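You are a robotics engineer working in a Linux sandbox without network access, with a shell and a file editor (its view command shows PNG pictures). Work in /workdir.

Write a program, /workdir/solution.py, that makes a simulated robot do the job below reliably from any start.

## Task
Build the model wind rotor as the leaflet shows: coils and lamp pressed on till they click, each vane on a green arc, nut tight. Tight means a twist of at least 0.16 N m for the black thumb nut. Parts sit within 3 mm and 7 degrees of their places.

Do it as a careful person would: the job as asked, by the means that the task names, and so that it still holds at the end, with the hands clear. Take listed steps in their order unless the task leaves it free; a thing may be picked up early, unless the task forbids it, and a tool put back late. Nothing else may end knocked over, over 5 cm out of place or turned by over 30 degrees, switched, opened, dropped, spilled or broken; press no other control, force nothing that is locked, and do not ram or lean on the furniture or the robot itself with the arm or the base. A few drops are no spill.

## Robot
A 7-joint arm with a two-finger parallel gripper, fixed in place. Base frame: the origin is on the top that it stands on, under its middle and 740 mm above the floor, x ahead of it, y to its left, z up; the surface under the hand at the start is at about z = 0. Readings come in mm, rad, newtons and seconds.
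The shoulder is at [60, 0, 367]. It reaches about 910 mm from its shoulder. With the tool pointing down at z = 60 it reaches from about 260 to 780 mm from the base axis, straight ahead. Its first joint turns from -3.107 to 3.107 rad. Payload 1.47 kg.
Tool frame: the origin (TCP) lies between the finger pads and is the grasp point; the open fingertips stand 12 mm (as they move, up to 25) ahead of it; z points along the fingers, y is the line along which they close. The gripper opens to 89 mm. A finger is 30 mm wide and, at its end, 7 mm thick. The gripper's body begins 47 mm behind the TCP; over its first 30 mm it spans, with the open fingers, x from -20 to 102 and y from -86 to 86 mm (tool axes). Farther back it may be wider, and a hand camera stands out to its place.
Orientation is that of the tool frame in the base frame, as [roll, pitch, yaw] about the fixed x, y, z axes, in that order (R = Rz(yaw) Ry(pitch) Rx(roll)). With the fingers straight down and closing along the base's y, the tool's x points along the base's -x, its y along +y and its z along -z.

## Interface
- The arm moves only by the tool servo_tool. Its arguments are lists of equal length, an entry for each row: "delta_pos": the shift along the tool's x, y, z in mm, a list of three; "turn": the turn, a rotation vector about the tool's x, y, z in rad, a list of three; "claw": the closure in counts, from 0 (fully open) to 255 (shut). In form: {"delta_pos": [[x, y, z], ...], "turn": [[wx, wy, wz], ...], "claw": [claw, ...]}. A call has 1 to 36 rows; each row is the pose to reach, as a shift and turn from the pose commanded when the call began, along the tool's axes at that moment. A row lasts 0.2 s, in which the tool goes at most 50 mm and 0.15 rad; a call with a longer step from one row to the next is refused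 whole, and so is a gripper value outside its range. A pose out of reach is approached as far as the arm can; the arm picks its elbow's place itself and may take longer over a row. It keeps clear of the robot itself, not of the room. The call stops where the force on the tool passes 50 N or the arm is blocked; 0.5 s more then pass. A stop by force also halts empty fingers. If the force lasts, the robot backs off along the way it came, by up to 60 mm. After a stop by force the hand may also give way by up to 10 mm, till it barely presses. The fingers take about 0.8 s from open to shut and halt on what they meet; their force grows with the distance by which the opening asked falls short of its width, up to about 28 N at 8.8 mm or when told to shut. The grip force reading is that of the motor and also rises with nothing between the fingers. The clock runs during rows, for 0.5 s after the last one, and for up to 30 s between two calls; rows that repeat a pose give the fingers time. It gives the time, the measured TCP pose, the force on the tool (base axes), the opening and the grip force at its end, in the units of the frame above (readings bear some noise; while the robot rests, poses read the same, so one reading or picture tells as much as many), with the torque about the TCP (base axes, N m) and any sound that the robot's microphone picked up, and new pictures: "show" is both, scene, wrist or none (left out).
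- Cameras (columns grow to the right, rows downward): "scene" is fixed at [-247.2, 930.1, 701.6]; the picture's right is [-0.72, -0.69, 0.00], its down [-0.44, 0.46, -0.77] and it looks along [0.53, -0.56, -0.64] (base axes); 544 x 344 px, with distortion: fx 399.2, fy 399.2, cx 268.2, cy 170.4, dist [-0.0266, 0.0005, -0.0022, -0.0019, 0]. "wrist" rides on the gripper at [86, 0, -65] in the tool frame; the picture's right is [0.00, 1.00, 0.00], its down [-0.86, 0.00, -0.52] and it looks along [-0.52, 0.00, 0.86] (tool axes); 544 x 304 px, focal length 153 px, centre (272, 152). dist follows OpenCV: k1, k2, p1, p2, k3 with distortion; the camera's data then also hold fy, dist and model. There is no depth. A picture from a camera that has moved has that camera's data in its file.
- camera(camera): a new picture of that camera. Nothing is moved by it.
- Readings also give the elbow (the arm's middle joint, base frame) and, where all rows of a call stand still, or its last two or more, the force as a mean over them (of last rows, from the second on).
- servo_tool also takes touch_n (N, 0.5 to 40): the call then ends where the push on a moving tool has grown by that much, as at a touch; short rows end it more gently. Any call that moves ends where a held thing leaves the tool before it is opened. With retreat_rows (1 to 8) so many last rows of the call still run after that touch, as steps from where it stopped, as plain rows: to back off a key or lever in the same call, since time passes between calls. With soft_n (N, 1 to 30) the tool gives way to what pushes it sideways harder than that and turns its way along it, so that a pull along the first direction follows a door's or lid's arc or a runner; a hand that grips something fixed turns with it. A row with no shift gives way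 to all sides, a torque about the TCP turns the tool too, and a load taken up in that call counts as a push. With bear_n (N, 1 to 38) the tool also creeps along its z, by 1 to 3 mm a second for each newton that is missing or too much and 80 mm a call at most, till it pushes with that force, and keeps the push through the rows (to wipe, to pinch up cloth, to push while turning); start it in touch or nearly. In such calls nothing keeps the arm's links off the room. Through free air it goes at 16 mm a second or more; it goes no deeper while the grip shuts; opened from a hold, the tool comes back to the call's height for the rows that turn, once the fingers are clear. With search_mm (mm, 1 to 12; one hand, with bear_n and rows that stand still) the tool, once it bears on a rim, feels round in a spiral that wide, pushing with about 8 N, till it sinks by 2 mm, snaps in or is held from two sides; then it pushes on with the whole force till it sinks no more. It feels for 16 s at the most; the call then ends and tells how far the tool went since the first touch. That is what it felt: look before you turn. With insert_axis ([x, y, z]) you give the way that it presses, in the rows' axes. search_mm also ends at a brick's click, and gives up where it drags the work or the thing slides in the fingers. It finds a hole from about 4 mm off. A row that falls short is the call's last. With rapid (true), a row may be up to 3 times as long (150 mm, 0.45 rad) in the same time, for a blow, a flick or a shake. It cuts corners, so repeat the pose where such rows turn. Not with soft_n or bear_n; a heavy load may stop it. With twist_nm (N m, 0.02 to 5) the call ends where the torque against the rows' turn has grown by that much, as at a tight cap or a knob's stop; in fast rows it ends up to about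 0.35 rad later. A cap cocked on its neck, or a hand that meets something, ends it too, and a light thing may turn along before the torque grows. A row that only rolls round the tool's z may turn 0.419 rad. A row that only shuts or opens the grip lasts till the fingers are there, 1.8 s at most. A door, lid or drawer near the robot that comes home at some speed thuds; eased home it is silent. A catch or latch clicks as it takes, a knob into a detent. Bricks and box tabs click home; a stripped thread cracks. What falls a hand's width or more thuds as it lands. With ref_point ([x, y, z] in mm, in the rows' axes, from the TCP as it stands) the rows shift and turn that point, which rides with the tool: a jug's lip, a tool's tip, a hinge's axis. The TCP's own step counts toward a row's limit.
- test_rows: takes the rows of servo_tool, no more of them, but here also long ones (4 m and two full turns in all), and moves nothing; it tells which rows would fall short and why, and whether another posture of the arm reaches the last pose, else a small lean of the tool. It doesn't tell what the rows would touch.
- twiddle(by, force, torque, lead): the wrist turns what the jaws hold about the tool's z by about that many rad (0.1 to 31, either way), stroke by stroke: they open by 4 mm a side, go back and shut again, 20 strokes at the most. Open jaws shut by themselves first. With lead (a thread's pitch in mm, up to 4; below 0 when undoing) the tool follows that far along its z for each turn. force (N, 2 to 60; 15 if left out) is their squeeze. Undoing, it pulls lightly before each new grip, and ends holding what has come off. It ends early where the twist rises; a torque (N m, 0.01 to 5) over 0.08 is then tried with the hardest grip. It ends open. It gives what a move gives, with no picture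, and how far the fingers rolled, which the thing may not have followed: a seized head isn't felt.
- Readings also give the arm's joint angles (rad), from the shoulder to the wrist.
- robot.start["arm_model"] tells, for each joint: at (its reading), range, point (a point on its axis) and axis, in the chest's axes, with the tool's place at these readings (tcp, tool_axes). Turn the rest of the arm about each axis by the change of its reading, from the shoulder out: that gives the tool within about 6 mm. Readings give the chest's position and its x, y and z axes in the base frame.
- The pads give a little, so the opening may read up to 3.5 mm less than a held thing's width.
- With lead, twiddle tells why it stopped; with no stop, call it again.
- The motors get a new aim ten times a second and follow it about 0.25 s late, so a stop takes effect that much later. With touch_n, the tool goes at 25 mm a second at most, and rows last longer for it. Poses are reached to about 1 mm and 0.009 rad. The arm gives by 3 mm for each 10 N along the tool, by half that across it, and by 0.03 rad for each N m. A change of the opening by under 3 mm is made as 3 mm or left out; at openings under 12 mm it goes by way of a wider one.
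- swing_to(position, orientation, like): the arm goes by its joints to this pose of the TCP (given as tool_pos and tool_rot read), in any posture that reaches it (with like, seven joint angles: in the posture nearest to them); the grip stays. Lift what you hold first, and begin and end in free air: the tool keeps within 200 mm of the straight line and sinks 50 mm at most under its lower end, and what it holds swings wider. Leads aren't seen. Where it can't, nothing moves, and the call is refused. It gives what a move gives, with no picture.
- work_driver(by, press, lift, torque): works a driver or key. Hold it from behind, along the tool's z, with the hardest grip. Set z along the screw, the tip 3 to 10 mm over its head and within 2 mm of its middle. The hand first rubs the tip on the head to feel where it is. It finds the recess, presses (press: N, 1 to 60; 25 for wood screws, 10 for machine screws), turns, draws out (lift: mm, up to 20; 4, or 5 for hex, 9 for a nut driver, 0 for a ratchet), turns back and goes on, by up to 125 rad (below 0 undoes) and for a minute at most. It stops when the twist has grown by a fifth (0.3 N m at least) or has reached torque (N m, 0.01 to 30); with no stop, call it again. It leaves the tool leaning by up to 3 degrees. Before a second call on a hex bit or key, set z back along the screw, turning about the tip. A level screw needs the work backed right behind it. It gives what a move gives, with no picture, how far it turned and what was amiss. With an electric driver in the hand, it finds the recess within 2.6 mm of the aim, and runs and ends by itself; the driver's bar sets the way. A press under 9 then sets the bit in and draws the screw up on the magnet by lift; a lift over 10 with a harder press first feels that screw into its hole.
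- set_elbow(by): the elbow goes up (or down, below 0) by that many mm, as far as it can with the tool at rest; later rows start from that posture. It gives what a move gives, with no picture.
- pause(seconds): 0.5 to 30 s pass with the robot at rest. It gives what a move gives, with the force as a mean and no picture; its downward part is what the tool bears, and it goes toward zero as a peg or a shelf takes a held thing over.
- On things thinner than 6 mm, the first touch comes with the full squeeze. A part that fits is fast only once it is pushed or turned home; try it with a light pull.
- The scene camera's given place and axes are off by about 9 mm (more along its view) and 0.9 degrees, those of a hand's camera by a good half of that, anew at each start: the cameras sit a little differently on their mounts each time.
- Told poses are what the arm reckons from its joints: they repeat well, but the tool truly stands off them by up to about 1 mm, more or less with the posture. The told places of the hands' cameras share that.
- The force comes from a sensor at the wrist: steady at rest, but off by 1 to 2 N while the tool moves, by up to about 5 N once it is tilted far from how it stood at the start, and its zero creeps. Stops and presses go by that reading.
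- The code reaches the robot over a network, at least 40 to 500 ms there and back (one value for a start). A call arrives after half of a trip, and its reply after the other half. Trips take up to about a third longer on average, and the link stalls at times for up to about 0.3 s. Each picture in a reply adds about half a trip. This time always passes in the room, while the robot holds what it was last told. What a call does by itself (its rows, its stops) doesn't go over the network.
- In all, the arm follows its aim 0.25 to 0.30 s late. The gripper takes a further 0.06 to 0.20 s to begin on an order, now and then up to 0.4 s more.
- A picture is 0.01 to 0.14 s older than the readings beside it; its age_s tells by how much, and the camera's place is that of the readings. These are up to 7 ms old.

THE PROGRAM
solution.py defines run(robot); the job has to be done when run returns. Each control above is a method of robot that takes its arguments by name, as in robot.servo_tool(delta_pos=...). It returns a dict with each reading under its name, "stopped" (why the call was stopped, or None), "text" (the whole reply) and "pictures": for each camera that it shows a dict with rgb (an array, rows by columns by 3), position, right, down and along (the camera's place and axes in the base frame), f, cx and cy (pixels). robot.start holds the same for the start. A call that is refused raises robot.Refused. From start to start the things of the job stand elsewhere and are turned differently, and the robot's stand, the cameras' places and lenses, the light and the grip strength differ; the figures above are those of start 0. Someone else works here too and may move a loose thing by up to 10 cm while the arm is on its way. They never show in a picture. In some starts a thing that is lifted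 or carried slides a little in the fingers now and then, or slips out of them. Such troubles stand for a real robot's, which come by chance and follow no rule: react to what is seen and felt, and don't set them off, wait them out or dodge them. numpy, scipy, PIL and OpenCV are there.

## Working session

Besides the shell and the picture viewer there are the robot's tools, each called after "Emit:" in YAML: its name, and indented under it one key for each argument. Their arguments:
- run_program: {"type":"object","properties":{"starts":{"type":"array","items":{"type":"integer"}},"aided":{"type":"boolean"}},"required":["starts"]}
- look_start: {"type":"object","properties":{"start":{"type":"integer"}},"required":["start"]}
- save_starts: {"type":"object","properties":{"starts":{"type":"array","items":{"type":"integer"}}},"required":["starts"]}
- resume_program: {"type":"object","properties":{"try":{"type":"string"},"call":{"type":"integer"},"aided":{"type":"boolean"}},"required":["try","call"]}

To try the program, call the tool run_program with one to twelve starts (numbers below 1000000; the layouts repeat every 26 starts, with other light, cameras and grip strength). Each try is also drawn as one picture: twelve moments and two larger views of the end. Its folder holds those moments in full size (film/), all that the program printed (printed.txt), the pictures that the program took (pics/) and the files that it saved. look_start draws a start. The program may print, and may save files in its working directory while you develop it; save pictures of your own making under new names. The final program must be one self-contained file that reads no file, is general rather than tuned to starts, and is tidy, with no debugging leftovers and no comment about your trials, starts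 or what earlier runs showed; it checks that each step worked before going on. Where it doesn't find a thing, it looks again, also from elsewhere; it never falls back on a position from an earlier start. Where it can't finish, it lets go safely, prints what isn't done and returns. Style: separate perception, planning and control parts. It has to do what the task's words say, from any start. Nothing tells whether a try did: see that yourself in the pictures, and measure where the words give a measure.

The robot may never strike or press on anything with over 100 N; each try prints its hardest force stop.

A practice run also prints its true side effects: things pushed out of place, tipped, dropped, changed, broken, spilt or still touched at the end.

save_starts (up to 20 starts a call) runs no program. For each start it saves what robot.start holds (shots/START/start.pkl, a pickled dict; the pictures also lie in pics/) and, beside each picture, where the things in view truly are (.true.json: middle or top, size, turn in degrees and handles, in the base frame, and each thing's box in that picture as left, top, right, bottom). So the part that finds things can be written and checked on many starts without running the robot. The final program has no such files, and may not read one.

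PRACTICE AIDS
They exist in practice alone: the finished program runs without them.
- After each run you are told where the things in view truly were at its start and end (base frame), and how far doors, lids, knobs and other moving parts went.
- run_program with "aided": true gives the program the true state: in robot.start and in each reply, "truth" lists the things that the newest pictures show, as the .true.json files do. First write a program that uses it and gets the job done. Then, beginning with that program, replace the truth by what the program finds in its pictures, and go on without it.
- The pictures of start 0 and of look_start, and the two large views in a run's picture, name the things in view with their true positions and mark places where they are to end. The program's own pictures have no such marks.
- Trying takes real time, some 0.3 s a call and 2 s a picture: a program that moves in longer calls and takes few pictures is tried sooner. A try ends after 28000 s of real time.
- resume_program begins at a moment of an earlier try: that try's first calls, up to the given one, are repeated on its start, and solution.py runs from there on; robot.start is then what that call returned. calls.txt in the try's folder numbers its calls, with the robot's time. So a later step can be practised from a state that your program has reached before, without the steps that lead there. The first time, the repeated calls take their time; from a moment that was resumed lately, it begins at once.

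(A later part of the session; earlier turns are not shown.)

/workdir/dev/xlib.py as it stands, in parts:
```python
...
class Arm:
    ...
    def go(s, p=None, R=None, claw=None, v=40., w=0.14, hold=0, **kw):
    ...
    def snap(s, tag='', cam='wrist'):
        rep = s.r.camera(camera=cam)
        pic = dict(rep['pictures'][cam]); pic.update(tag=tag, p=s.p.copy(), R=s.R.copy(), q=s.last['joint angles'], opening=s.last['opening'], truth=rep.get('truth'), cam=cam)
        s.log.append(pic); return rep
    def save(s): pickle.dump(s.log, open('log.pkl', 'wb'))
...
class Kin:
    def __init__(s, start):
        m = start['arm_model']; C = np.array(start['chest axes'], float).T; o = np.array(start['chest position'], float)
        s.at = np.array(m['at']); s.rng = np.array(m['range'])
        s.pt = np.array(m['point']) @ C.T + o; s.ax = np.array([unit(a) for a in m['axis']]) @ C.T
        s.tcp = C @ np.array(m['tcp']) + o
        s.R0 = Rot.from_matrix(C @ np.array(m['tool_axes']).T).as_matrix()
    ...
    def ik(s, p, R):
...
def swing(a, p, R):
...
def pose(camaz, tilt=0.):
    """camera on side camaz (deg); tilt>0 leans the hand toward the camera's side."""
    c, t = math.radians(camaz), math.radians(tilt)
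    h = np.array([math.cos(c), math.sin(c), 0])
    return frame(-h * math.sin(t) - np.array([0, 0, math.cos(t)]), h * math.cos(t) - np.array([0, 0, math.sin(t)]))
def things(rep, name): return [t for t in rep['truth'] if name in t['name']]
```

```bash
cd /workdir; cat > dev/t.py <<'EOF'
import sys; sys.path.insert(0,'/workdir/dev')
from xlib import *
L=pickle.load(open('runs/005_start4/log.pkl','rb'))
S=[l for l in L if l['cam']=='scene']
def proj(l,X):
    d=X-l['position']; z=d@l['along']; x=d@l['right']/z; y=d@l['down']/z
    r2=x*x+y*y; k=1+l['dist'][0]*r2 if 'dist' in l else 1
    return l['cx']+l['f']*x*k, l['cy']+l['f']*y*k
out=[]
sc=2.2
for i,ax in ((0,1),(1,1),(3,1),(5,0)):
    l=S[i]
    u=np.arange(-100,100,1/sc) if ax==1 else np.arange(-70,140,1/sc); v=np.arange(-220,40,1/sc)
    U,V=np.meshgrid(u,v)
    X=l['p']+U[...,None]*l['R'][:,ax]+V[...,None]*l['R'][:,2]
    a,b=proj(l,X)
    im=cv2.remap(l['rgb'][...,::-1].copy(),a.astype('f4')-.5,b.astype('f4')-.5,cv2.INTER_CUBIC)
    im=(255*(im/255.)**0.55).astype('u1')
    for t in range(-220,141,20):
        x=int((t-u[0])*sc); y=int((t-v[0])*sc)
        cv2.putText(im,str(t),(x-8,im.shape[0]-3),0,.3,(0,255,255)); cv2.putText(im,str(t),(0,y+3),0,.3,(0,255,255))
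        for t2 in range(-220,41,20): cv2.circle(im,(x,int((t2-v[0])*sc)),1,(0,0,255),-1)
    out.append(im)
cv2.imwrite('v/a.png',np.hstack(out))
EOF
python3 dev/t.py
```

```text
(no output)
```

View /workdir/v/a.png

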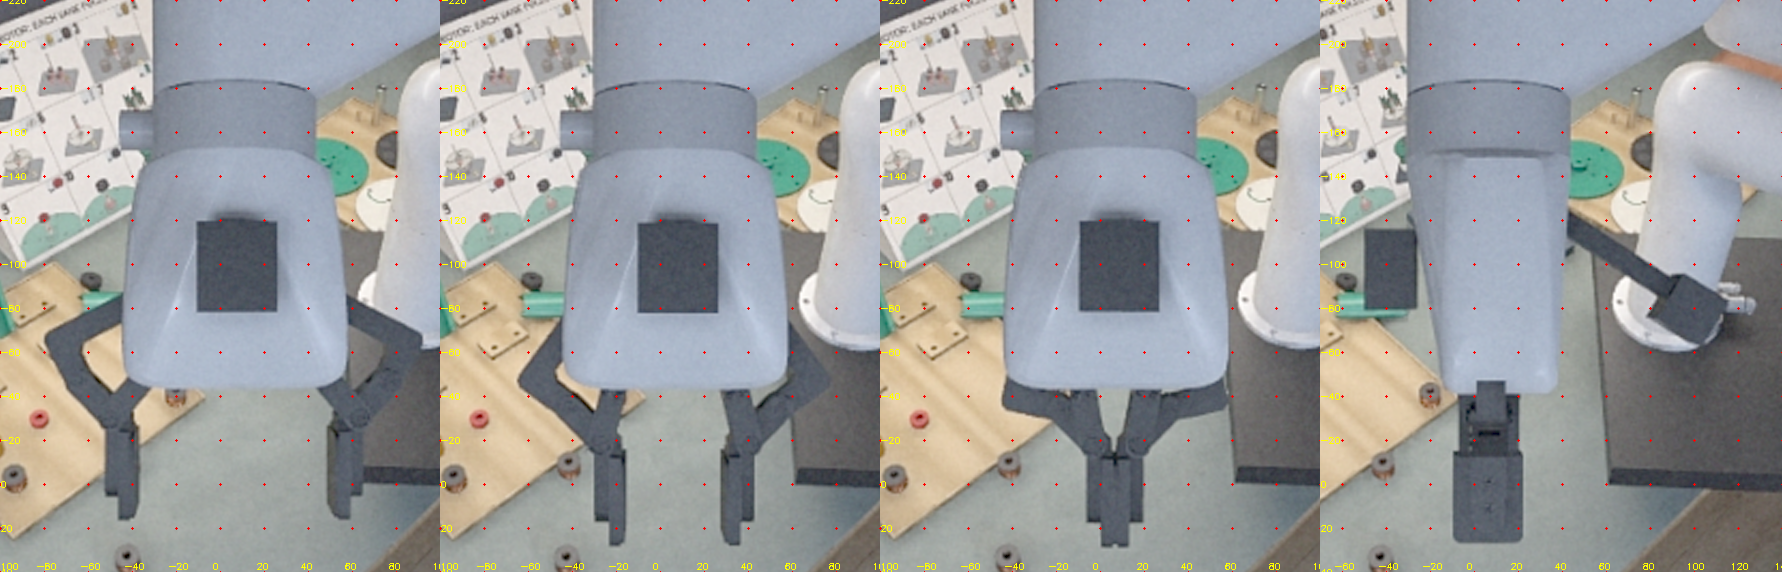

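```bash
cd /workdir
cat > dev/x3.py <<'EOF'
def hand_pts(op):
    h = op / 2; P = []
    for z in (20, 0, -20):
        for s in (-1, 1): P.append([0, s * (h + 7), z, 17])
    for s in (-1, 1): P.append([0, s * (h + 35), -48, 15])
    for z in (-70, -100, -130):
        for y in (-25, 0, 25): P.append([3, y, z, 36])
    P += [[88, 0, -80, 24], [55, 0, -108, 12], [0, 0, -170, 40], [0, 0, -220, 50]]
    return np.array(P, float)
def run(robot):
    a = Arm(robot); a.kin = Kin(robot.start)
    T = robot.start['truth']; base = np.array(things(robot.start, 'base')[0]['centre']); tube = np.array(things(robot.start, 'tube')[0]['centre'])
    def ok(p, R):
        H = hand_pts(89); W = H[:, :3] @ R.T + p; r = H[:, 3]
        for c, top, rad in ((base, 185, 6), (tube, 80, 10)):
            if np.any((np.linalg.norm(W[:, :2] - c[:2], axis=1) < r + rad + 4) & (W[:, 2] - r < top + 5)): return False
        if np.any((W[:, 0] - r < 155) & (np.abs(W[:, 1]) - r < 220) & (W[:, 2] - r < 110)): return False
        if np.any((W[:, 0] + r * 1.2 > 485 + W[:, 2] * .5) & (W[:, 1] - r < 320) & (W[:, 1] + r > -150)): return False
        if np.any(np.hypot(W[:, 0] - 60, W[:, 1]) - r < 110): return False
        q = a.kin.ik(p, R)
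        return q is not None and abs(q[6]) < 2.9 and q[3] < 3.1
    views = [('wide', [x, y, 10], [az], 0, 330) for x, y, az in ((300, -150, 0), (280, 130, 30), (330, 420, 60), (120, 430, 90))]
    views += [('white', [209, -105, 10], (60, 110, -110, -150, 150), 0, 130), ('white', [209, -105, 10], (0, -60), 30, 140),
              ('disc', [287, -227, 20], (20, 100, -100, 170), 0, 125), ('disc', [287, -227, 20], (60, -70), 35, 130),
              ('green', [361, -103, 10], (0, 100, -100), 0, 130), ('green', [361, -103, 10], (70, -100), 35, 140),
              ('tube', [427, -250, 70], (-30, 80, -130), 0, 115), ('tube', [427, -250, 40], (-100, 110), 30, 160),
              ('base', [273, 132, 15], (0, 60, 120, -60, -120), 0, 310), ('base', [273, 132, 40], (0, 60, 100, -60), 10, 190),
              ('shaft', [273, 132, 180], (0, 70, -70), 35, 135), ('shaft', [273, 132, 180], (30,), 0, 115),
              ('lamp', [235, 266, 10], (20, 80, 140), 0, 115), ('lamp', [235, 266, 10], (40, 100, 152, -28), 35, 135),
              ('vane', [353, 299, 15], (-30, 60, 150), 0, 125), ('vane', [353, 299, 15], (-18, 72, 162), 35, 150),
              ('vaneup', [374, 433, 20], (-30, 60, 150), 0, 125), ('vaneup', [374, 433, 20], (-60, 120), 35, 150),
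              ('collar', [263, 496, 11], (-30, 60, 150), 0, 115), ('bearing', [274, 559, 17], (-30, 60, 150), 0, 115), ('bearing', [270, 530, 15], (170,), 40, 135),
              ('coil', [204, 405, 15], (-30, 60, 150), 0, 115), ('coil', [204, 405, 15], (60, 150), 40, 135),
              ('nut', [290, 335, 15], (0, 70, 150), 0, 115), ('nut', [290, 335, 15], (110, 160), 40, 135)]
    for tag, c, azs, tilt, dist in views:
        for az in azs:
            R = pose(az, tilt)
            for side in (0, 45, -45, 80, -80):
                ang = 0.3 if tilt == 0 else (0.95 if tag == 'base' else 0.45)
                p = np.array(c, float) - R @ (np.array([86, side, -65]) + dist * np.array([-math.sin(ang), 0, math.cos(ang)]))
                if ok(p, R): break
            else:
                print('skip', tag, az, tilt); continue
            if swing(a, [p[0], p[1], 330], R):
                a.go(p, R, hold=1); a.snap(tag); a.go([p[0], p[1], 330], R)
    a.save()
EOF
cat dev/xlib.py dev/x3.py > solution.py
```

```text
(no output)
```

Emit:
run_program:
  starts: [10]
  aided: true

```text
start 10: the program ran to its end; ended at 492 s after 288 calls; force stops 0; side effects: none; picture: runs/006_start10/film.png
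truly, at the start (base frame, mm): rotor base middle [273.0, 132.0, 92.0], turned -86.0 degrees; brass bearing middle [274.0, 559.0, 17.0], turned -16.0 degrees; black magnet disc middle [287.0, -227.0, 20.0], turned -89.0 degrees; white rotor plate middle [209.0, -105.0, 15.0], turned -89.0 degrees; green rotor plate middle [361.0, -103.0, 15.0], turned -89.0 degrees; spacer tube middle [427.0, -250.0, 41.0], turned 142.0 degrees; red collar middle [263.0, 496.0, 11.0], turned 166.0 degrees; rotor vane middle [393.0, 601.0, 17.0], turned 32.0 degrees; rotor vane middle [422.0, 336.0, 18.0], turned 90.0 degrees; rotor vane middle [374.0, 433.0, 20.0], turned -150.0 degrees; rotor vane middle [353.0, 299.0, 15.0], turned -108.0 degrees; copper coil middle [227.0, 559.0, 15.0], turned -2.0 degrees; copper coil middle [96.0, 476.0, 9.0], turned -55.0 degrees; copper coil middle [204.0, 405.0, 15.0], turned -91.0 degrees; copper coil middle [62.0, 343.0, 9.0], turned -55.0 degrees; yellow signal lamp middle [235.0, 266.0, 10.0], turned -118.0 degrees
truly, at the end (base frame, mm): rotor base middle [273.0, 132.0, 92.0], turned -86.0 degrees; brass bearing middle [274.0, 559.0, 17.0], turned -16.0 degrees; black magnet disc middle [287.0, -227.0, 20.0], turned -89.0 degrees; white rotor plate middle [209.0, -105.0, 15.0], turned -89.0 degrees; green rotor plate middle [361.0, -103.0, 15.0], turned -89.0 degrees; spacer tube middle [427.0, -250.0, 41.0], turned 142.0 degrees; red collar middle [263.0, 496.0, 11.0], turned 166.0 degrees; rotor vane middle [393.0, 601.0, 17.0], turned 32.0 degrees; rotor vane middle [422.0, 336.0, 18.0], turned 90.0 degrees; rotor vane middle [374.0, 433.0, 20.0], turned -150.0 degrees; rotor vane middle [353.0, 299.0, 15.0], turned -108.0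 degrees; copper coil middle [227.0, 559.0, 15.0], turned -2.0 degrees; copper coil middle [96.0, 476.0, 9.0], turned -55.0 degrees; copper coil middle [204.0, 405.0, 15.0], turned -91.0 degrees; copper coil middle [62.0, 343.0, 9.0], turned -55.0 degrees; yellow signal lamp middle [235.0, 266.0, 10.0], turned -118.0 degrees
refused it found no way there; nothing moved
refused it found no way there; nothing moved
refused it found no way there; nothing moved
refused it found no way there; nothing moved
```

```bash
cd /workdir; cat > dev/vw.py <<'EOF'
import sys; sys.path.insert(0,'/workdir/dev')
from xlib import *
np.set_printoptions(precision=2,suppress=True,linewidth=170)
def proj(l,X):
    d=np.asarray(X,float)-l['position']; z=d@l['along']
    return np.stack([l['cx']+l['f']*(d@l['right'])/z, l['cy']+l['f']*(d@l['down'])/z],-1)
def crop(l,X,rad,size=300,gamma=.7,label=''):
    u=proj(l,X); z=(np.asarray(X)-l['position'])@l['along']; r=rad*l['f']/z; s=size/(2*r)
    M=np.array([[s,0,size/2-s*(u[0]-.5)],[0,s,size/2-s*(u[1]-.5)]])
    im=cv2.warpAffine(l['rgb'][...,::-1].copy(),M,(size,size),flags=cv2.INTER_CUBIC)
    im=(255*(im/255.)**gamma).astype('u1'); cv2.putText(im,label,(2,12),0,.45,(0,255,255)); return im
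def sheet(ims,n,name='v/a.png'):
    ims=list(ims)
    while len(ims)%n: ims.append(ims[0]*0)
    cv2.imwrite('/workdir/'+name,np.vstack([np.hstack(ims[i:i+n]) for i in range(0,len(ims),n)]))
EOF
cat > dev/t.py <<'EOF'
from vw import *
L=pickle.load(open('runs/006_start10/log.pkl','rb'))
print([(i,l['tag']) for i,l in enumerate(L)])
C=dict(white=([209,-105,10],80),disc=([287,-227,20],60),green=([361,-103,10],80),tube=([427,-250,50],50),lamp=([235,266,10],28),vane=([353,299,15],58),vaneup=([374,433,20],58),collar=([263,496,11],22),bearing=([274,559,17],22),coil=([204,405,15],24),nut=([290,335,15],30),shaft=([273,132,170],30),base=([273,132,30],110))
def S(tags,n,name,size): sheet([crop(l,*C[l['tag']],size=size,label=str(i)) for i,l in enumerate(L) if l['tag'] in tags],n,name)
S(('white','disc','green','tube'),6,'v/a.png',300)
S(('lamp','vane','vaneup'),6,'v/b.png',300)
S(('collar','bearing','coil','nut','shaft'),7,'v/c.png',220)
S(('base',),4,'v/d.png',400)
EOF
python3 dev/t.py
```

```text
[(0, 'wide'), (1, 'wide'), (2, 'wide'), (3, 'wide'), (4, 'white'), (5, 'white'), (6, 'white'), (7, 'disc'), (8, 'disc'), (9, 'disc'), (10, 'disc'), (11, 'disc'), (12, 'disc'), (13, 'green'), (14, 'green'), (15, 'green'), (16, 'green'), (17, 'green'), (18, 'tube'), (19, 'tube'), (20, 'tube'), (21, 'tube'), (22, 'tube'), (23, 'base'), (24, 'base'), (25, 'base'), (26, 'base'), (27, 'base'), (28, 'base'), (29, 'base'), (30, 'base'), (31, 'base'), (32, 'shaft'), (33, 'shaft'), (34, 'shaft'), (35, 'shaft'), (36, 'lamp'), (37, 'lamp'), (38, 'lamp'), (39, 'lamp'), (40, 'lamp'), (41, 'lamp'), (42, 'lamp'), (43, 'vane'), (44, 'vane'), (45, 'vane'), (46, 'vane'), (47, 'vane'), (48, 'vane'), (49, 'vaneup'), (50, 'vaneup'), (51, 'vaneup'), (52, 'vaneup'), (53, 'vaneup'), (54, 'collar'), (55, 'collar'),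 (56, 'collar'), (57, 'bearing'), (58, 'bearing'), (59, 'bearing'), (60, 'bearing'), (61, 'coil'), (62, 'coil'), (63, 'coil'), (64, 'coil'), (65, 'coil'), (66, 'nut'), (67, 'nut'), (68, 'nut'), (69, 'nut'), (70, 'nut')]
```

View /workdir/v/a.png

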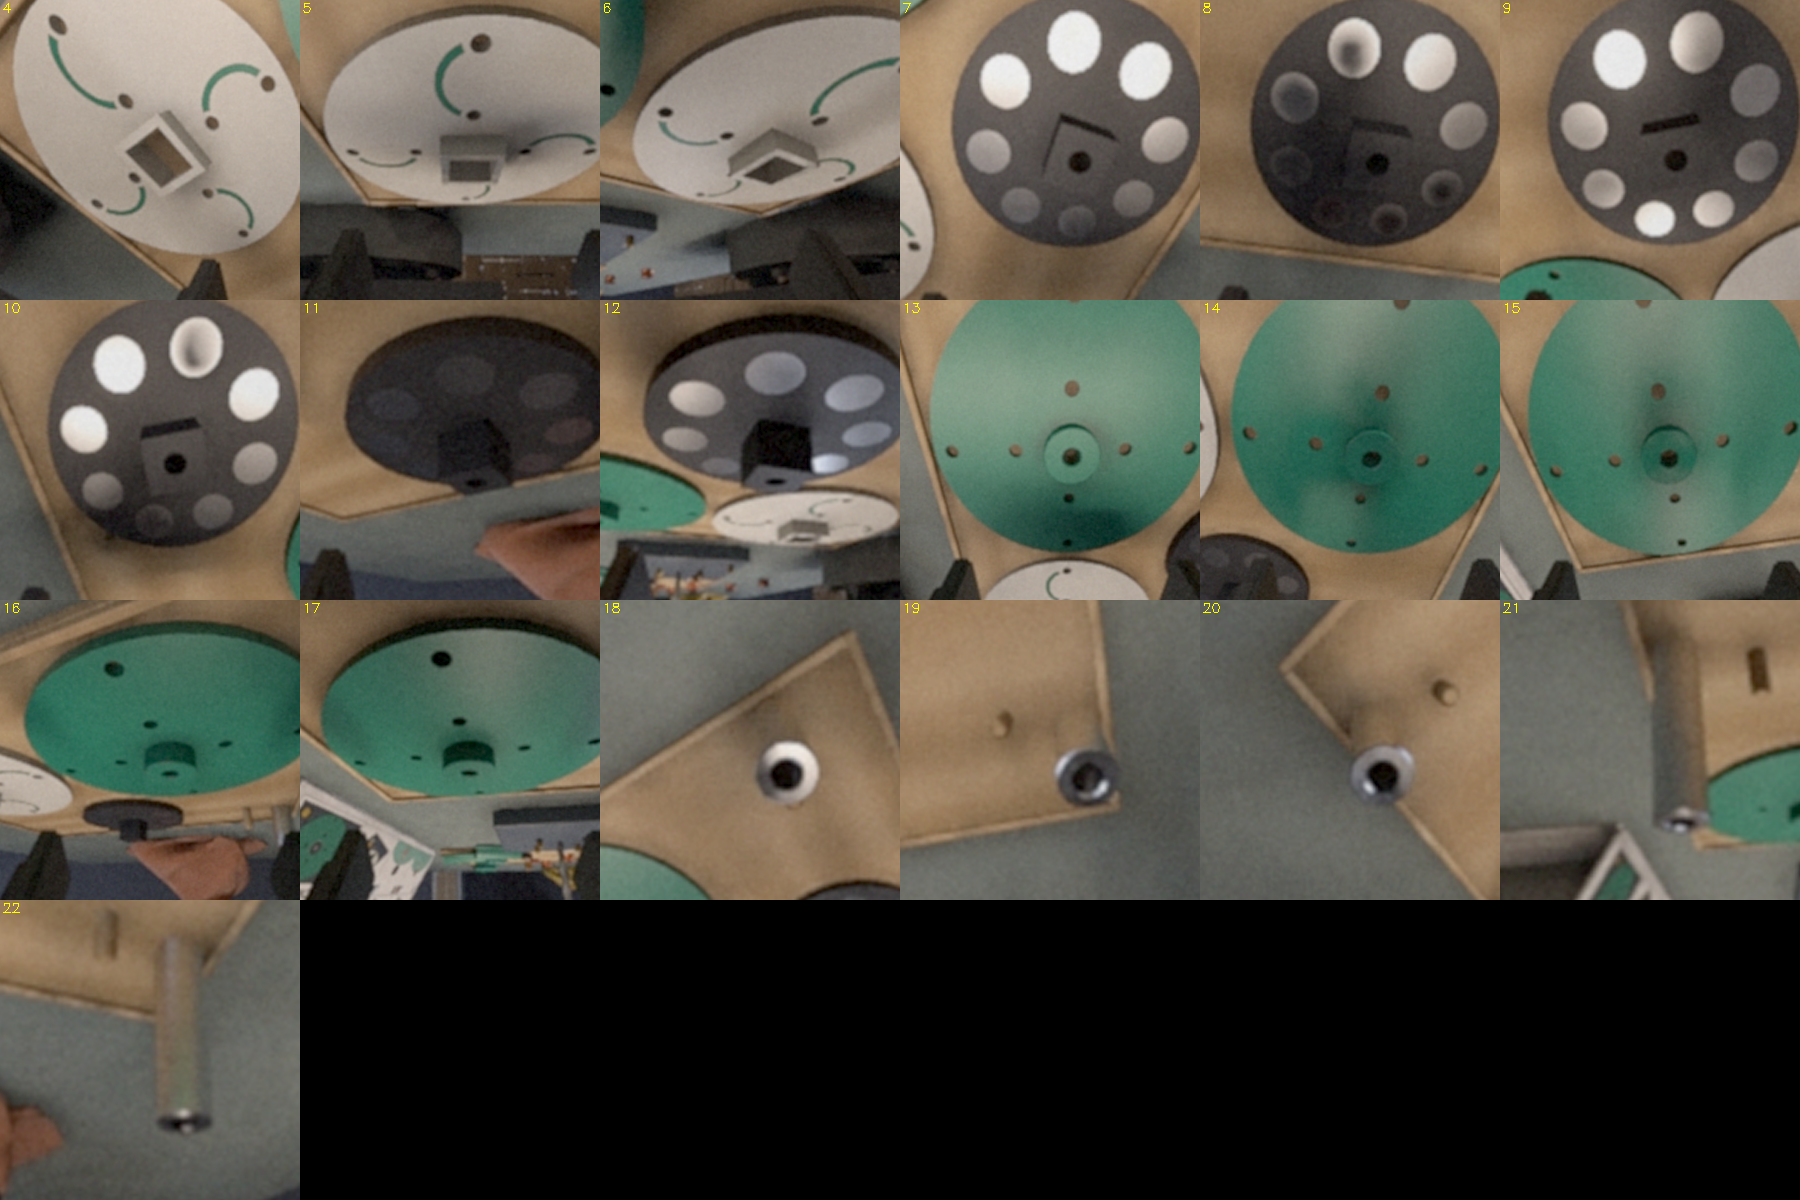

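View /workdir/v/b.png

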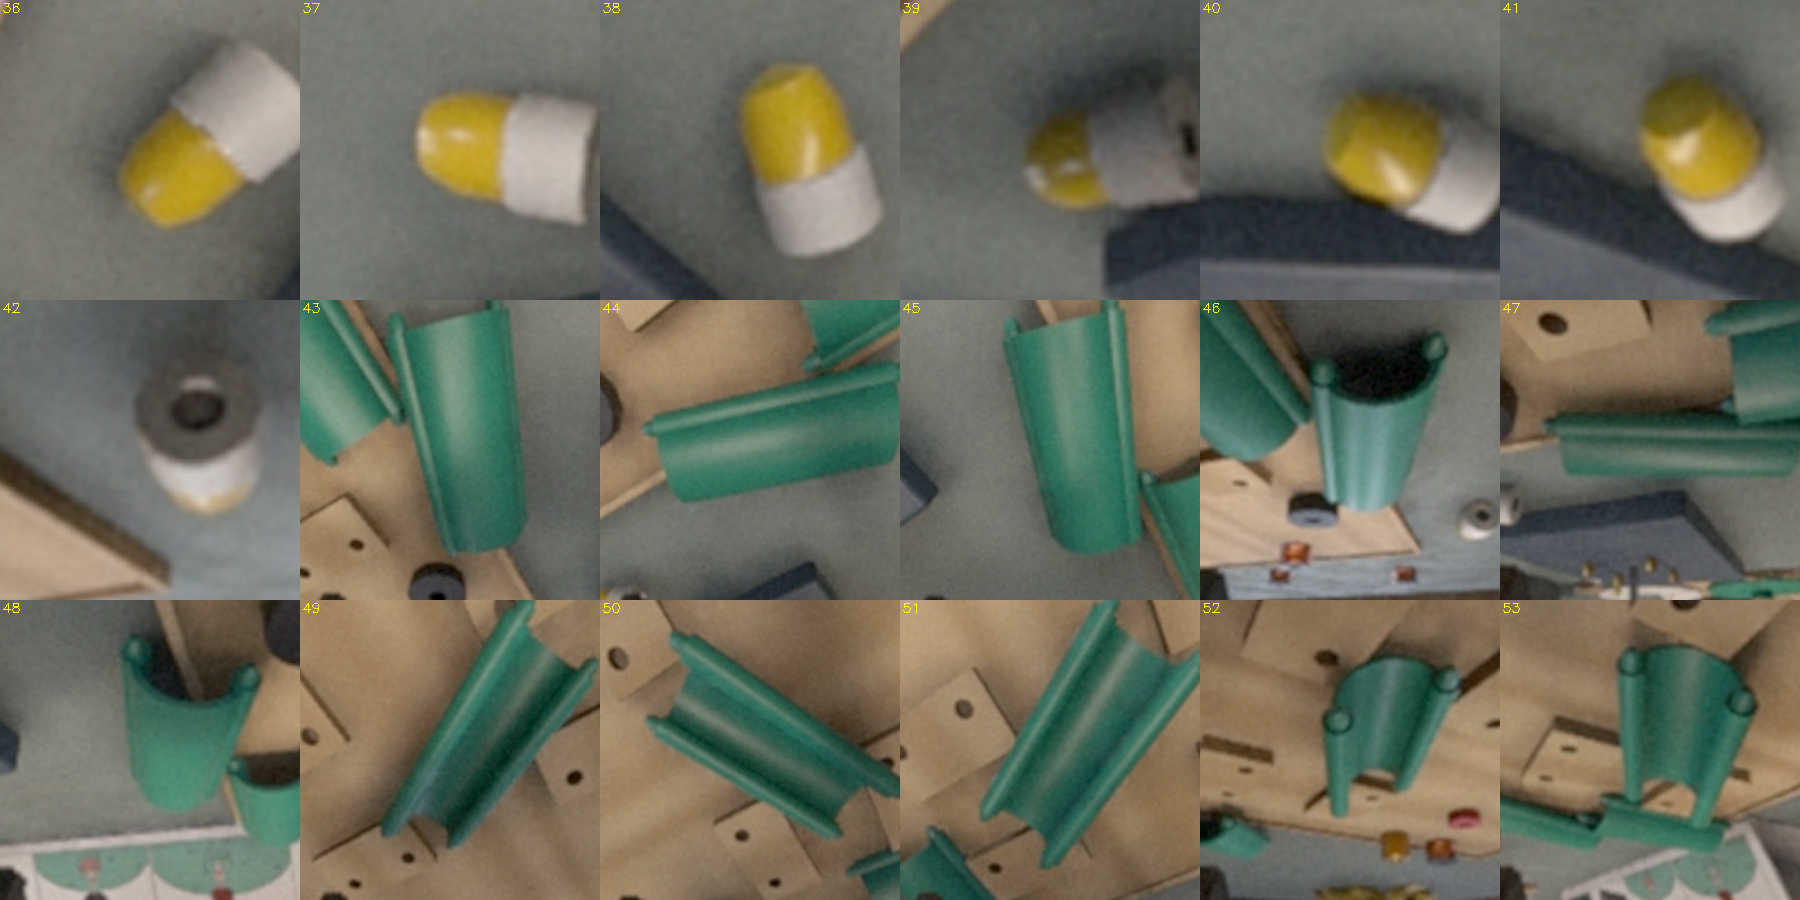

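View /workdir/v/c.png

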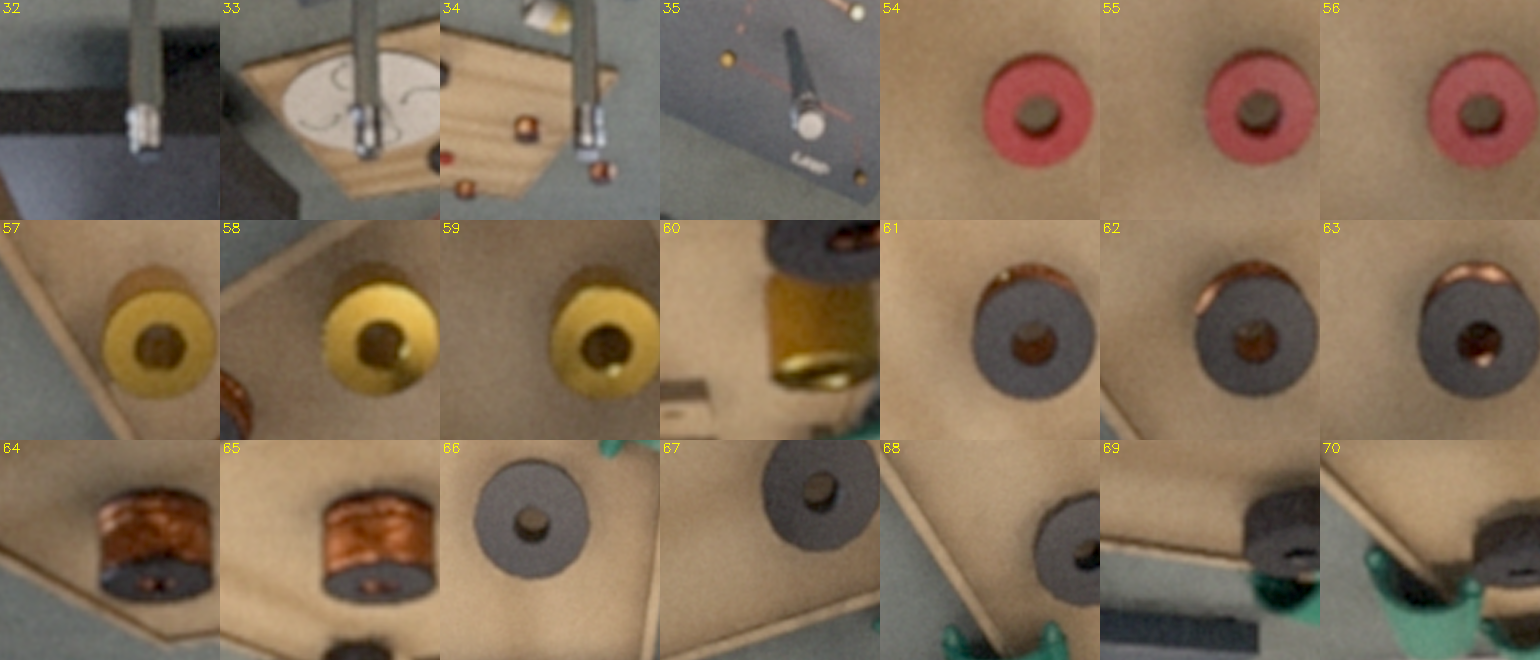

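View /workdir/v/d.png

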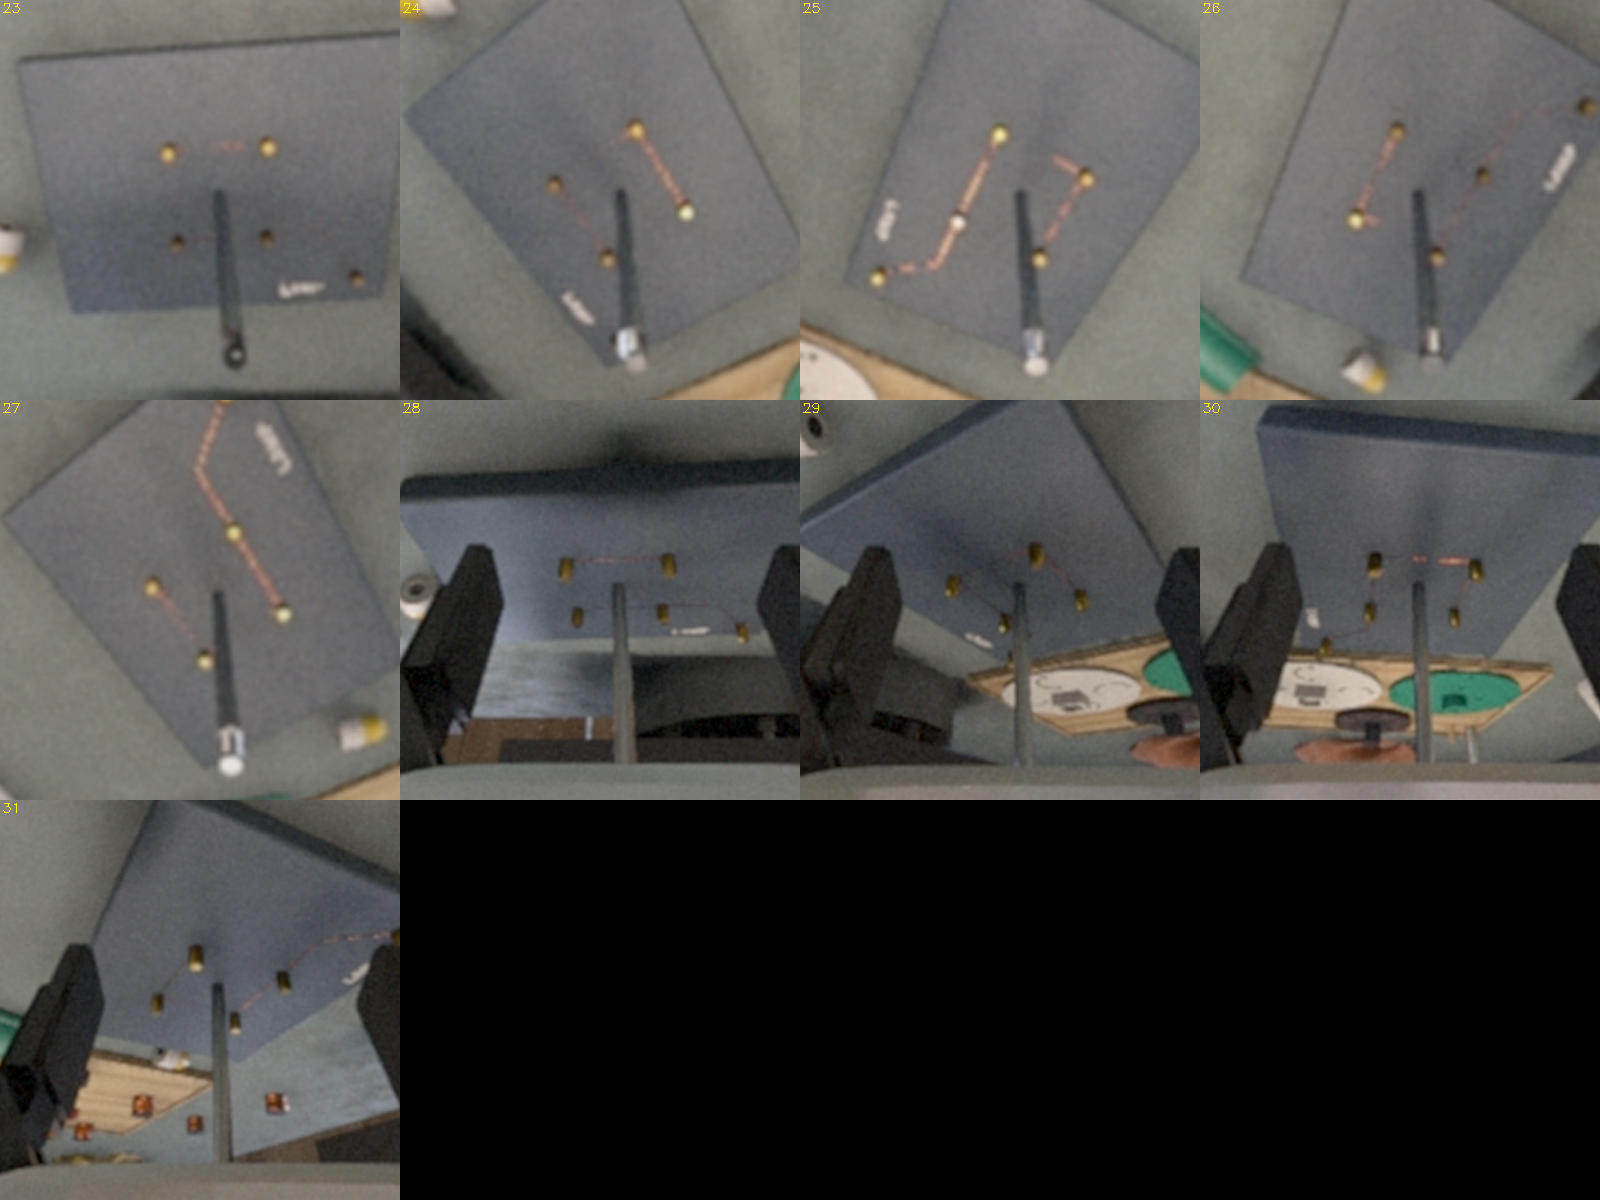

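```bash
cd /workdir; mkdir -p src
cat > src/a_geometry.py <<'EOF'
import itertools
import math

import cv2
import numpy as np
from scipy import ndimage
from scipy.spatial.transform import Rotation

# ======================================================================================
# Geometry (mm and rad; a pose is a 4 x 4 matrix)
# ======================================================================================

EX, EY, EZ = np.eye(3)
DEG = math.pi / 180


def norm(v):
    return np.linalg.norm(v, axis=-1)


def unit(v):
    v = np.asarray(v, float)
    return v / np.maximum(norm(v), 1e-12)[..., None]


def wrap(angle, period=2 * math.pi):
    return (angle + period / 2) % period - period / 2


def heading(angle):
    return np.stack([np.cos(angle), np.sin(angle), np.zeros_like(angle)], -1)


def azimuth(v):
    return math.atan2(v[1], v[0])


def angle_between(a, b):
    return math.acos(np.clip(unit(a) @ unit(b), -1, 1))


def rotation(vector):
    return cv2.Rodrigues(np.asarray(vector, float))[0]


def rotvec(matrix):
    return Rotation.from_matrix(matrix[:3, :3]).as_rotvec()


def axes_from(z, x):
    z = unit(z)
    x = unit(x - z * (z @ x))
    return np.column_stack([x, np.cross(z, x), z])


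def make_pose(position=(0, 0, 0), axes=None):
    pose = np.eye(4)
    pose[:3, 3] = position
    if axes is not None:
        pose[:3, :3] = axes[:3, :3]
    return pose


def flat_pose(position, yaw=0.0):
    return make_pose(position, rotation(EZ * yaw))


def spin(vector):
    return make_pose(axes=rotation(vector))


def inverse(pose):
    return make_pose(-pose[:3, :3].T @ pose[:3, 3], pose[:3, :3].T)


def carry(pose, points):
    return np.asarray(points, float) @ pose[:3, :3].T + pose[:3, 3]


def place_of(pose):
    return pose[:3, 3].copy()


def yaw_of(pose):
    return azimuth(pose[:3, 0])


def shifted(pose, shift):
    return make_pose(pose[:3, 3] + shift, pose)


def turned(pose, vector, about):
    turn = rotation(vector)
    return make_pose(about + turn @ (pose[:3, 3] - about), turn @ pose[:3, :3])


def at_height(point, z):
    return np.array([point[0], point[1], z], float)


def apart(a, b):
    """Distance between points as seen from above."""
    return norm(np.asarray(a)[..., :2] - np.asarray(b)[..., :2])


class Box:
    """A solid block."""

    def __init__(self, low, high, frame=np.eye(4)):
        self.low, self.high = np.minimum(low, high) * 1.0, np.maximum(low, high) * 1.0
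        self.into = inverse(frame)

    def hides(self, points, eye, skin):
        start = carry(self.into, points)
        way = carry(self.into, eye) - start + 1e-9
        a, b = (self.low + skin - start) / way, (self.high - skin - start) / way
        return np.minimum(a, b).max(1).clip(0) < np.maximum(a, b).min(1).clip(None, 1)

    def distance(self, points):
        local = carry(self.into, points)
        out = np.maximum(self.low - local, local - self.high)
        return norm(out.clip(0)) + out.max(-1).clip(None, 0)


class Rod:
    """A solid cylinder along z."""

    def __init__(self, radius, low, high, at=(0, 0)):
        self.radius, self.low, self.high, self.at = radius, low, high, np.array(at[:2], float)

    def hides(self, points, eye, skin):
        start, way = points[:, :2] - self.at, eye - points + 1e-9
        a, b = (way[:, :2] ** 2).sum(1), (start * way[:, :2]).sum(1)
        root = np.sqrt((b * b - a * ((start ** 2).sum(1) - (self.radius - skin) ** 2)).clip(0))
        low = (self.low + skin - points[:, 2]) / way[:, 2]
        high = (self.high - skin - points[:, 2]) / way[:, 2]
        enter = np.maximum((-b - root) / a, np.minimum(low, high)).clip(0)
        return enter < np.minimum((root - b) / a, np.maximum(low, high)).clip(None, 1)

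    def distance(self, points):
        z = points[..., 2]
        out = np.stack([apart(points, self.at) - self.radius, np.maximum(self.low - z, z - self.high)], -1)
        return norm(out.clip(0)) + out.max(-1).clip(None, 0)


EOF
cat > dev/core0.py <<'EOF'
import sys; sys.path.insert(0,'/workdir/src')
from a_geometry import *
ANY, DARK, LIGHT, GREEN = range(4)

class Edge:
    """A crease or a printed line: points with their tangents and the way that leads outward."""
    def __init__(self, points, tangents, outward, cue=ANY):
        self.fixed, self.cue = np.stack(np.broadcast_arrays(points, tangents, outward), 1), cue
    def seen_from(self, eye):
        return self.fixed

def circle(radius, z, at=(0, 0), cue=ANY, span=(0, 2 * math.pi), step=2.0):
    count = max(12, min(90, int(radius * (span[1] - span[0]) / step)))
    out = heading(span[0] + (np.arange(count) + 0.5) / count * (span[1] - span[0]))
    return Edge(out * radius + [at[0], at[1], z], np.cross(EZ, out), out, cue)

def line(a, b, outward, cue=ANY, step=2.5):
    a, b = np.array(a, float), np.array(b, float)
    count = max(2, int(norm(b - a) / step))
    return Edge(a + np.outer((np.arange(count) + 0.5) / count, b - a), unit(b - a), np.array(outward, float), cue)

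class Flank:
    """The two outlines of a cylinder or cone, which depend on where the eye is."""
    def __init__(self, foot, head, at=(0, 0), cue=ANY, step=2.5):
        foot, head = np.array(foot, float), np.array(head, float)
        count = max(2, int(norm(head - foot) / step))
        self.profile = foot + np.outer((np.arange(count) + 0.5) / count, head - foot)
        self.slope, self.at, self.cue = unit(head - foot), np.array([at[0], at[1], 0.0]), cue
    def seen_from(self, eye):
        eye = eye - self.at
        (radius, z), (dr, dz) = self.profile[0], self.slope
        cosine = (radius * dz - (z - eye[2]) * dr) / (dz * max(norm(eye[:2]), 1e-6))
        if abs(cosine) >= 1:
            return np.zeros((0, 3, 3))
        sides = []
        for sign in (-1, 1):
            out = heading(azimuth(eye) + sign * math.acos(cosine))
            points = self.at + np.outer(self.profile[:, 0], out) + np.outer(self.profile[:, 1], EZ)
            sides.append(np.stack(np.broadcast_arrays(points, out * dr + EZ * dz, out * dz - EZ * dr), 1))
        return np.concatenate(sides)

def sample(image, uv):
    flat = uv.reshape(-1, 2).astype(np.float32)
    n = len(flat); w = 1024
    flat = np.concatenate([flat, np.zeros((-n % w, 2), np.float32)]).reshape(-1, w, 2)
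    got = cv2.remap(image, flat, None, cv2.INTER_CUBIC, borderMode=cv2.BORDER_REPLICATE)
    return got.reshape((-1,) + image.shape[2:])[:n].reshape(uv.shape[:-1] + image.shape[2:])
def hand_solids(op):
    h = op / 2; tip = math.sqrt(55**2 - (h - 8.9)**2) - 30
    S = [Box((-25, -55, -150), (32, 55, -44))]
    for s in (-1, 1):
        S += [Box((-17, s * (h - 1.5), tip - 42), (17, s * (h + 15), tip + 2)), Box((-17, s * (h - 2), -90), (17, s * (h + 48), tip - 36))]
    return S
EOF
cat > dev/ba.py <<'EOF'
from core0 import *
import pickle
from scipy.optimize import least_squares
np.set_printoptions(precision=2,suppress=True,linewidth=170)
L=pickle.load(open('/workdir/runs/006_start10/log.pkl','rb'))
for l in L:
    l['T']=make_pose(l['position'],Rotation.from_matrix(np.column_stack([l['right'],l['down'],l['along']])).as_matrix())
    l['tool']=make_pose(l['p'],l['R']); l['im']=l['rgb'].astype('f4')
def square(h,z,hy=None,step=2.5):
    hy=hy or h
    return [line((h,-hy+2,z),(h,hy-2,z),EX,step=hy/5.5),line((-h,-hy+2,z),(-h,hy-2,z),-EX,step=hy/5.5),line((-h+2,hy,z),(h-2,hy,z),EY,step=h/5.5),line((-h+2,-hy,z),(h-2,-hy,z),-EY,step=h/5.5)]
def C(r,z,at=(0,0),n=24,cue=ANY,span=(0,2*np.pi)):
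    out=heading(span[0]+(np.arange(n)+.5)/n*(span[1]-span[0])); return Edge(out*r+[at[0],at[1],z],np.cross(EZ,out),out,cue)
def Ln(a,b,o,n=8,cue=ANY): return line(a,b,o,cue,step=norm(np.subtract(a,b))/(n+.5))
def F(a,b,at=(0,0),n=6,cue=ANY): return Flank(a,b,at,cue,step=norm(np.subtract(a,b))/(n+.5))
def square(h,z,hy=None,n=8):
    hy=hy or h
    return [Ln((s*h,-hy+2,z),(s*h,hy-2,z),s*EX,n) for s in (1,-1)]+[Ln((-h+2,s*hy,z),(h-2,s*hy,z),s*EY,n) for s in (1,-1)]
def cam(P,i):
    T=L[i]['T']@make_pose([P['cx'],P['cy'],P['cz']],rotation(np.array([P['ca'],P['cb'],P['cc']])*DEG))
    if f'v{i}x' in P: T=make_pose(T[:3,3]+[P[f'v{i}{k}'] for k in 'xyz'],rotation(np.array([P[f'v{i}{k}'] for k in 'abc'])*DEG)@T[:3,:3])
    return T
def proj(P,T,X):
    c=carry(inverse(T),X); x=c[...,:2]/c[...,2:]
    return x*(1+P['k1']/100*(x**2).sum(-1,keepdims=True))*P['f']+[271.5+P['u0'],151.5+P['v0']]
def contour(P,model,i):
    pose,edges,solids=model(P); T=cam(P,i); eye=carry(inverse(pose),T[:3,3])
    parts=[e.seen_from(eye) for e in edges]
    parts=[p if len(p) else np.full((2*len(e.profile),3,3),np.nan) for p,e in zip(parts,edges)]
    return pose,T,eye,np.concatenate(parts),np.concatenate([[e.cue]*len(p) for p,e in zip(parts,edges)]),solids
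def match(P,model,i,reach):
    pose,T,eye,E,cue,solids=contour(P,model,i); l=L[i]
    ok=np.isfinite(E[:,0,0]); E=np.nan_to_num(E)
    for s in solids: ok&=~s.hides(E[:,0],eye,0.25)
    X=carry(pose,E[:,0]); ti=inverse(l['tool'])
    for s in hand_solids(l['opening']): ok&=~s.hides(carry(ti,X),carry(ti,T[:3,3]),0)
    u=proj(P,T,X); t=unit(proj(P,T,carry(pose,E[:,0]+.1*E[:,1]))-u); n=t[:,::-1]*[1,-1]
    n*=np.sign(((proj(P,T,carry(pose,E[:,0]+.1*E[:,2]))-u)*n).sum(1))[:,None]
    ok&=(u[:,0]>4)&(u[:,0]<540)&(u[:,1]>4)&(u[:,1]<300)
    s=np.arange(-reach-.75,reach+.76,.25)
    pr=sum(sample(l['im'],u[:,None]+n[:,None]*s[:,None]+t[:,None]*k) for k in (-.6,0,.6))/3
    d=pr[:,4:]-pr[:,:-4]; s=s[2:-2]
    g=norm(d)/1.73; g=np.where((cue==DARK)[:,None],d.mean(-1),g); g=np.where((cue==GREEN)[:,None],d[...,0]-d[...,1]*.75,g)
    k=g[:,1:-1].argmax(1)+1; r=np.arange(len(k)); a,b,c=g[r,k-1],g[r,k],g[r,k+1]
    ok&=(b>=a)&(b>=c)&(b>6)
    off=s[k]+.25*.5*(a-c)/np.minimum(a-2*b+c,-1e-6)
    return ok,u+n*off[:,None],n,np.minimum(b/25,1),u
def solve(P,obs,free,reaches=(3,2,1.5),vs=0.4,verbose=True):
    free=list(free); sig={}
    if vs:
        for i in sorted({i for m,i in obs}):
            for k in 'xyzabc': P.setdefault(f'v{i}{k}',0.); free.append(f'v{i}{k}'); sig[f'v{i}{k}']=vs if k in 'xyz' else .05
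    for reach in reaches:
        M=[match(P,m,i,reach) for m,i in obs]
        def one(Q,j):
            (m,i),(ok,u,n,w,_)=obs[j],M[j]
            pose,T,eye,E,cue,_=contour(Q,m,i)
            return np.nan_to_num(((proj(Q,T,carry(pose,E[ok,0]))-u[ok])*n[ok]).sum(1))
        for it in range(2):
            H=np.diag([1/sig.get(k,20)**2 for k in free]); b=np.array([P[k]/sig[k]**2 if k in sig else 0 for k in free]); R=[]
            for j,(m,i) in enumerate(obs):
                class Spy(dict):
                    used=set()
                    def __getitem__(s,k): s.used.add(k); return dict.__getitem__(s,k)
                S=Spy(P); r=one(S,j); R.append(r); w=M[j][3][M[j][0]]**2/(1+(r/(reach/5))**2)**2/.5**2
                J=np.zeros((len(r),len(free)))
                for c,k in enumerate(free):
                    if k in S.used: Q=dict(P); Q[k]+=.01; J[:,c]=(one(Q,j)-r)/.01
                H+=J.T@(J*w[:,None]); b=b+J.T@(w*r)
            dx=-np.linalg.solve(H,b)
            for k,d in zip(free,dx): P[k]+=d
    sd=np.sqrt(np.diag(np.linalg.inv(H)))
    if verbose:
        print('med res %.3f'%np.median(np.abs(np.concatenate(R))),' '.join('%s=%.2f(%.2f)'%(k,P[k],s) for k,s in zip(free,sd) if k not in sig))
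        if vs: print('  views',{i:np.round([P[f'v{i}{k}'] for k in 'xyz'],1).tolist() for i in sorted({i for m,i in obs})})
def show(P,obs,name='v/a.png',size=360,n=5):
    ims=[]
    for m,i in obs:
        ok,u,nn,w,u0=match(P,m,i,1.5); 
        if not ok.any(): continue
        lo,hi=u0[ok].min(0)-6,u0[ok].max(0)+6; c=(lo+hi)/2; s=size/(hi-lo).max()
        im=cv2.warpAffine(L[i]['rgb'][...,::-1].copy(),np.array([[s,0,size/2-s*c[0]],[0,s,size/2-s*c[1]]]),(size,size),flags=cv2.INTER_CUBIC)
        im=(255*(im/255.)**.7).astype('u1')
        for p in u0[ok]: cv2.circle(im,tuple(np.round((p-c)*s+size/2).astype(int).tolist()),1,(0,0,255),-1)
        ims.append(im)
    while len(ims)%n: ims.append(ims[0]*0)
    cv2.imwrite('/workdir/'+name,np.vstack([np.hstack(ims[i:i+n]) for i in range(0,len(ims),n)]))
def fp(P,k): return flat_pose([P[k+'x'],P[k+'y'],P[k+'z']],P.get(k+'w',0)*DEG if k+'w' not in P else P[k+'w']*DEG)
def holes(P,k): return [C(P[k+'h'],P[k+'t'],heading(j*np.pi/2+P[k+'o'+r]*DEG)*P[k+r],12) for j in range(4) for r in '12']
def green(P): return fp(P,'g'),[C(P['gR'],P['gt'],n=80),C(P['gr'],P['gH']),C(P['gb'],P['gH'],n=12)]+holes(P,'g'),[Rod(P['gr']+.2,0,P['gH'])]
def white(P): return fp(P,'w'),[C(P['wR'],P['wt'],n=80)]+square(P['ws'],P['wH'])+square(P['wi'],P['wH'])+holes(P,'w'),[Box((-P['ws'],-P['ws'],0),(P['ws'],P['ws'],P['wH']))]
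def disc(P): return fp(P,'d'),[C(P['dR'],P['dt'],n=60),C(P['db'],P['dH'],n=12)]+square(P['ds'],P['dH'])+square(P['ds'],P['dt'])+[C(P['dm'],P['dt2'],heading(j*np.pi/4+P['do']*DEG)*P['dM'],16) for j in range(8)],[Box((-P['ds'],-P['ds'],0),(P['ds'],P['ds'],P['dH']))]
def ring(k):
    return lambda P:(fp(P,k),[C(P[k+'R'],P[k+'H']),C(P[k+'b'],P[k+'H'],n=12),C(P[k+'R'],0),F((P[k+'R'],1),(P[k+'R'],P[k+'H']-1))],[Rod(P[k+'R'],-1,P[k+'H'])])
EOF
cat > dev/t.py <<'EOF'
from ba import *
print(np.mean([(inverse(l['tool'])@l['T']) for l in L],0).round(5).tolist())
P=dict(cx=-8.,cy=0.,cz=0.,ca=0.,cb=0.,cc=0.,f=153.4,k1=0.,u0=0.,v0=0.)
P.update(gx=361.,gy=-103.,gz=6.,gw=-89.,gR=72.,gt=6.,gr=12.,gH=18.,gb=4.5,gh=3.,g1=27.,g2=63.,go1=0.,go2=0.)
P.update(wx=209.,wy=-105.,wz=6.,ww=-89.,wR=72.,wt=6.,ws=16.,wi=12.,wH=18.,wh=3.,w1=27.,w2=63.,wo1=0.,wo2=0.)
P.update(dx=287.,dy=-227.,dz=6.,dw=-89.,dR=52.,dt=8.,dt2=8.,ds=11.,dH=28.,db=4.5,dm=9.,dM=38.,do=0.)
for k,v in dict(r=(263,496,11,9),b=(274,559,11,21),k=(204,405,13,18)).items(): P.update({k+'x':v[0],k+'y':v[1],k+'z':6.,k+'R':v[2],k+'H':v[3],k+'b':4.5})
obs=[(ring('r'),i) for i in (54,55,56)]+[(ring('b'),i) for i in (57,58,59)]+[(ring('k'),i) for i in (61,62,63,64,65)]+[(green,i) for i in (0,13,14,15,16,17)]
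solve(P,obs,'cx cy cz ca cb cc'.split(),(6,4,3,2),vs=0)
obs+=[(white,i) for i in (0,4,5,6)]+[(disc,i) for i in (7,8,9,10,12)]
show(P,obs,size=280,n=7)
pickle.dump(P,open('dev/P.pkl','wb'))
EOF
time python3 dev/t.py
```

```text
[[-4e-05, -0.85591, -0.51713, 86.23321], [1.0, -8e-05, 6e-05, -0.05755], [-9e-05, -0.51713, 0.85591, -65.02019], [0.0, 0.0, 0.0, 1.0]]
med res 0.704 cx=-9.18(0.17) cy=0.23(0.13) cz=-1.47(0.09) ca=-0.11(0.06) cb=-0.10(0.08) cc=-0.09(0.07)
real	0m2.712s
user	0m1.393s
sys	0m0.485s
```

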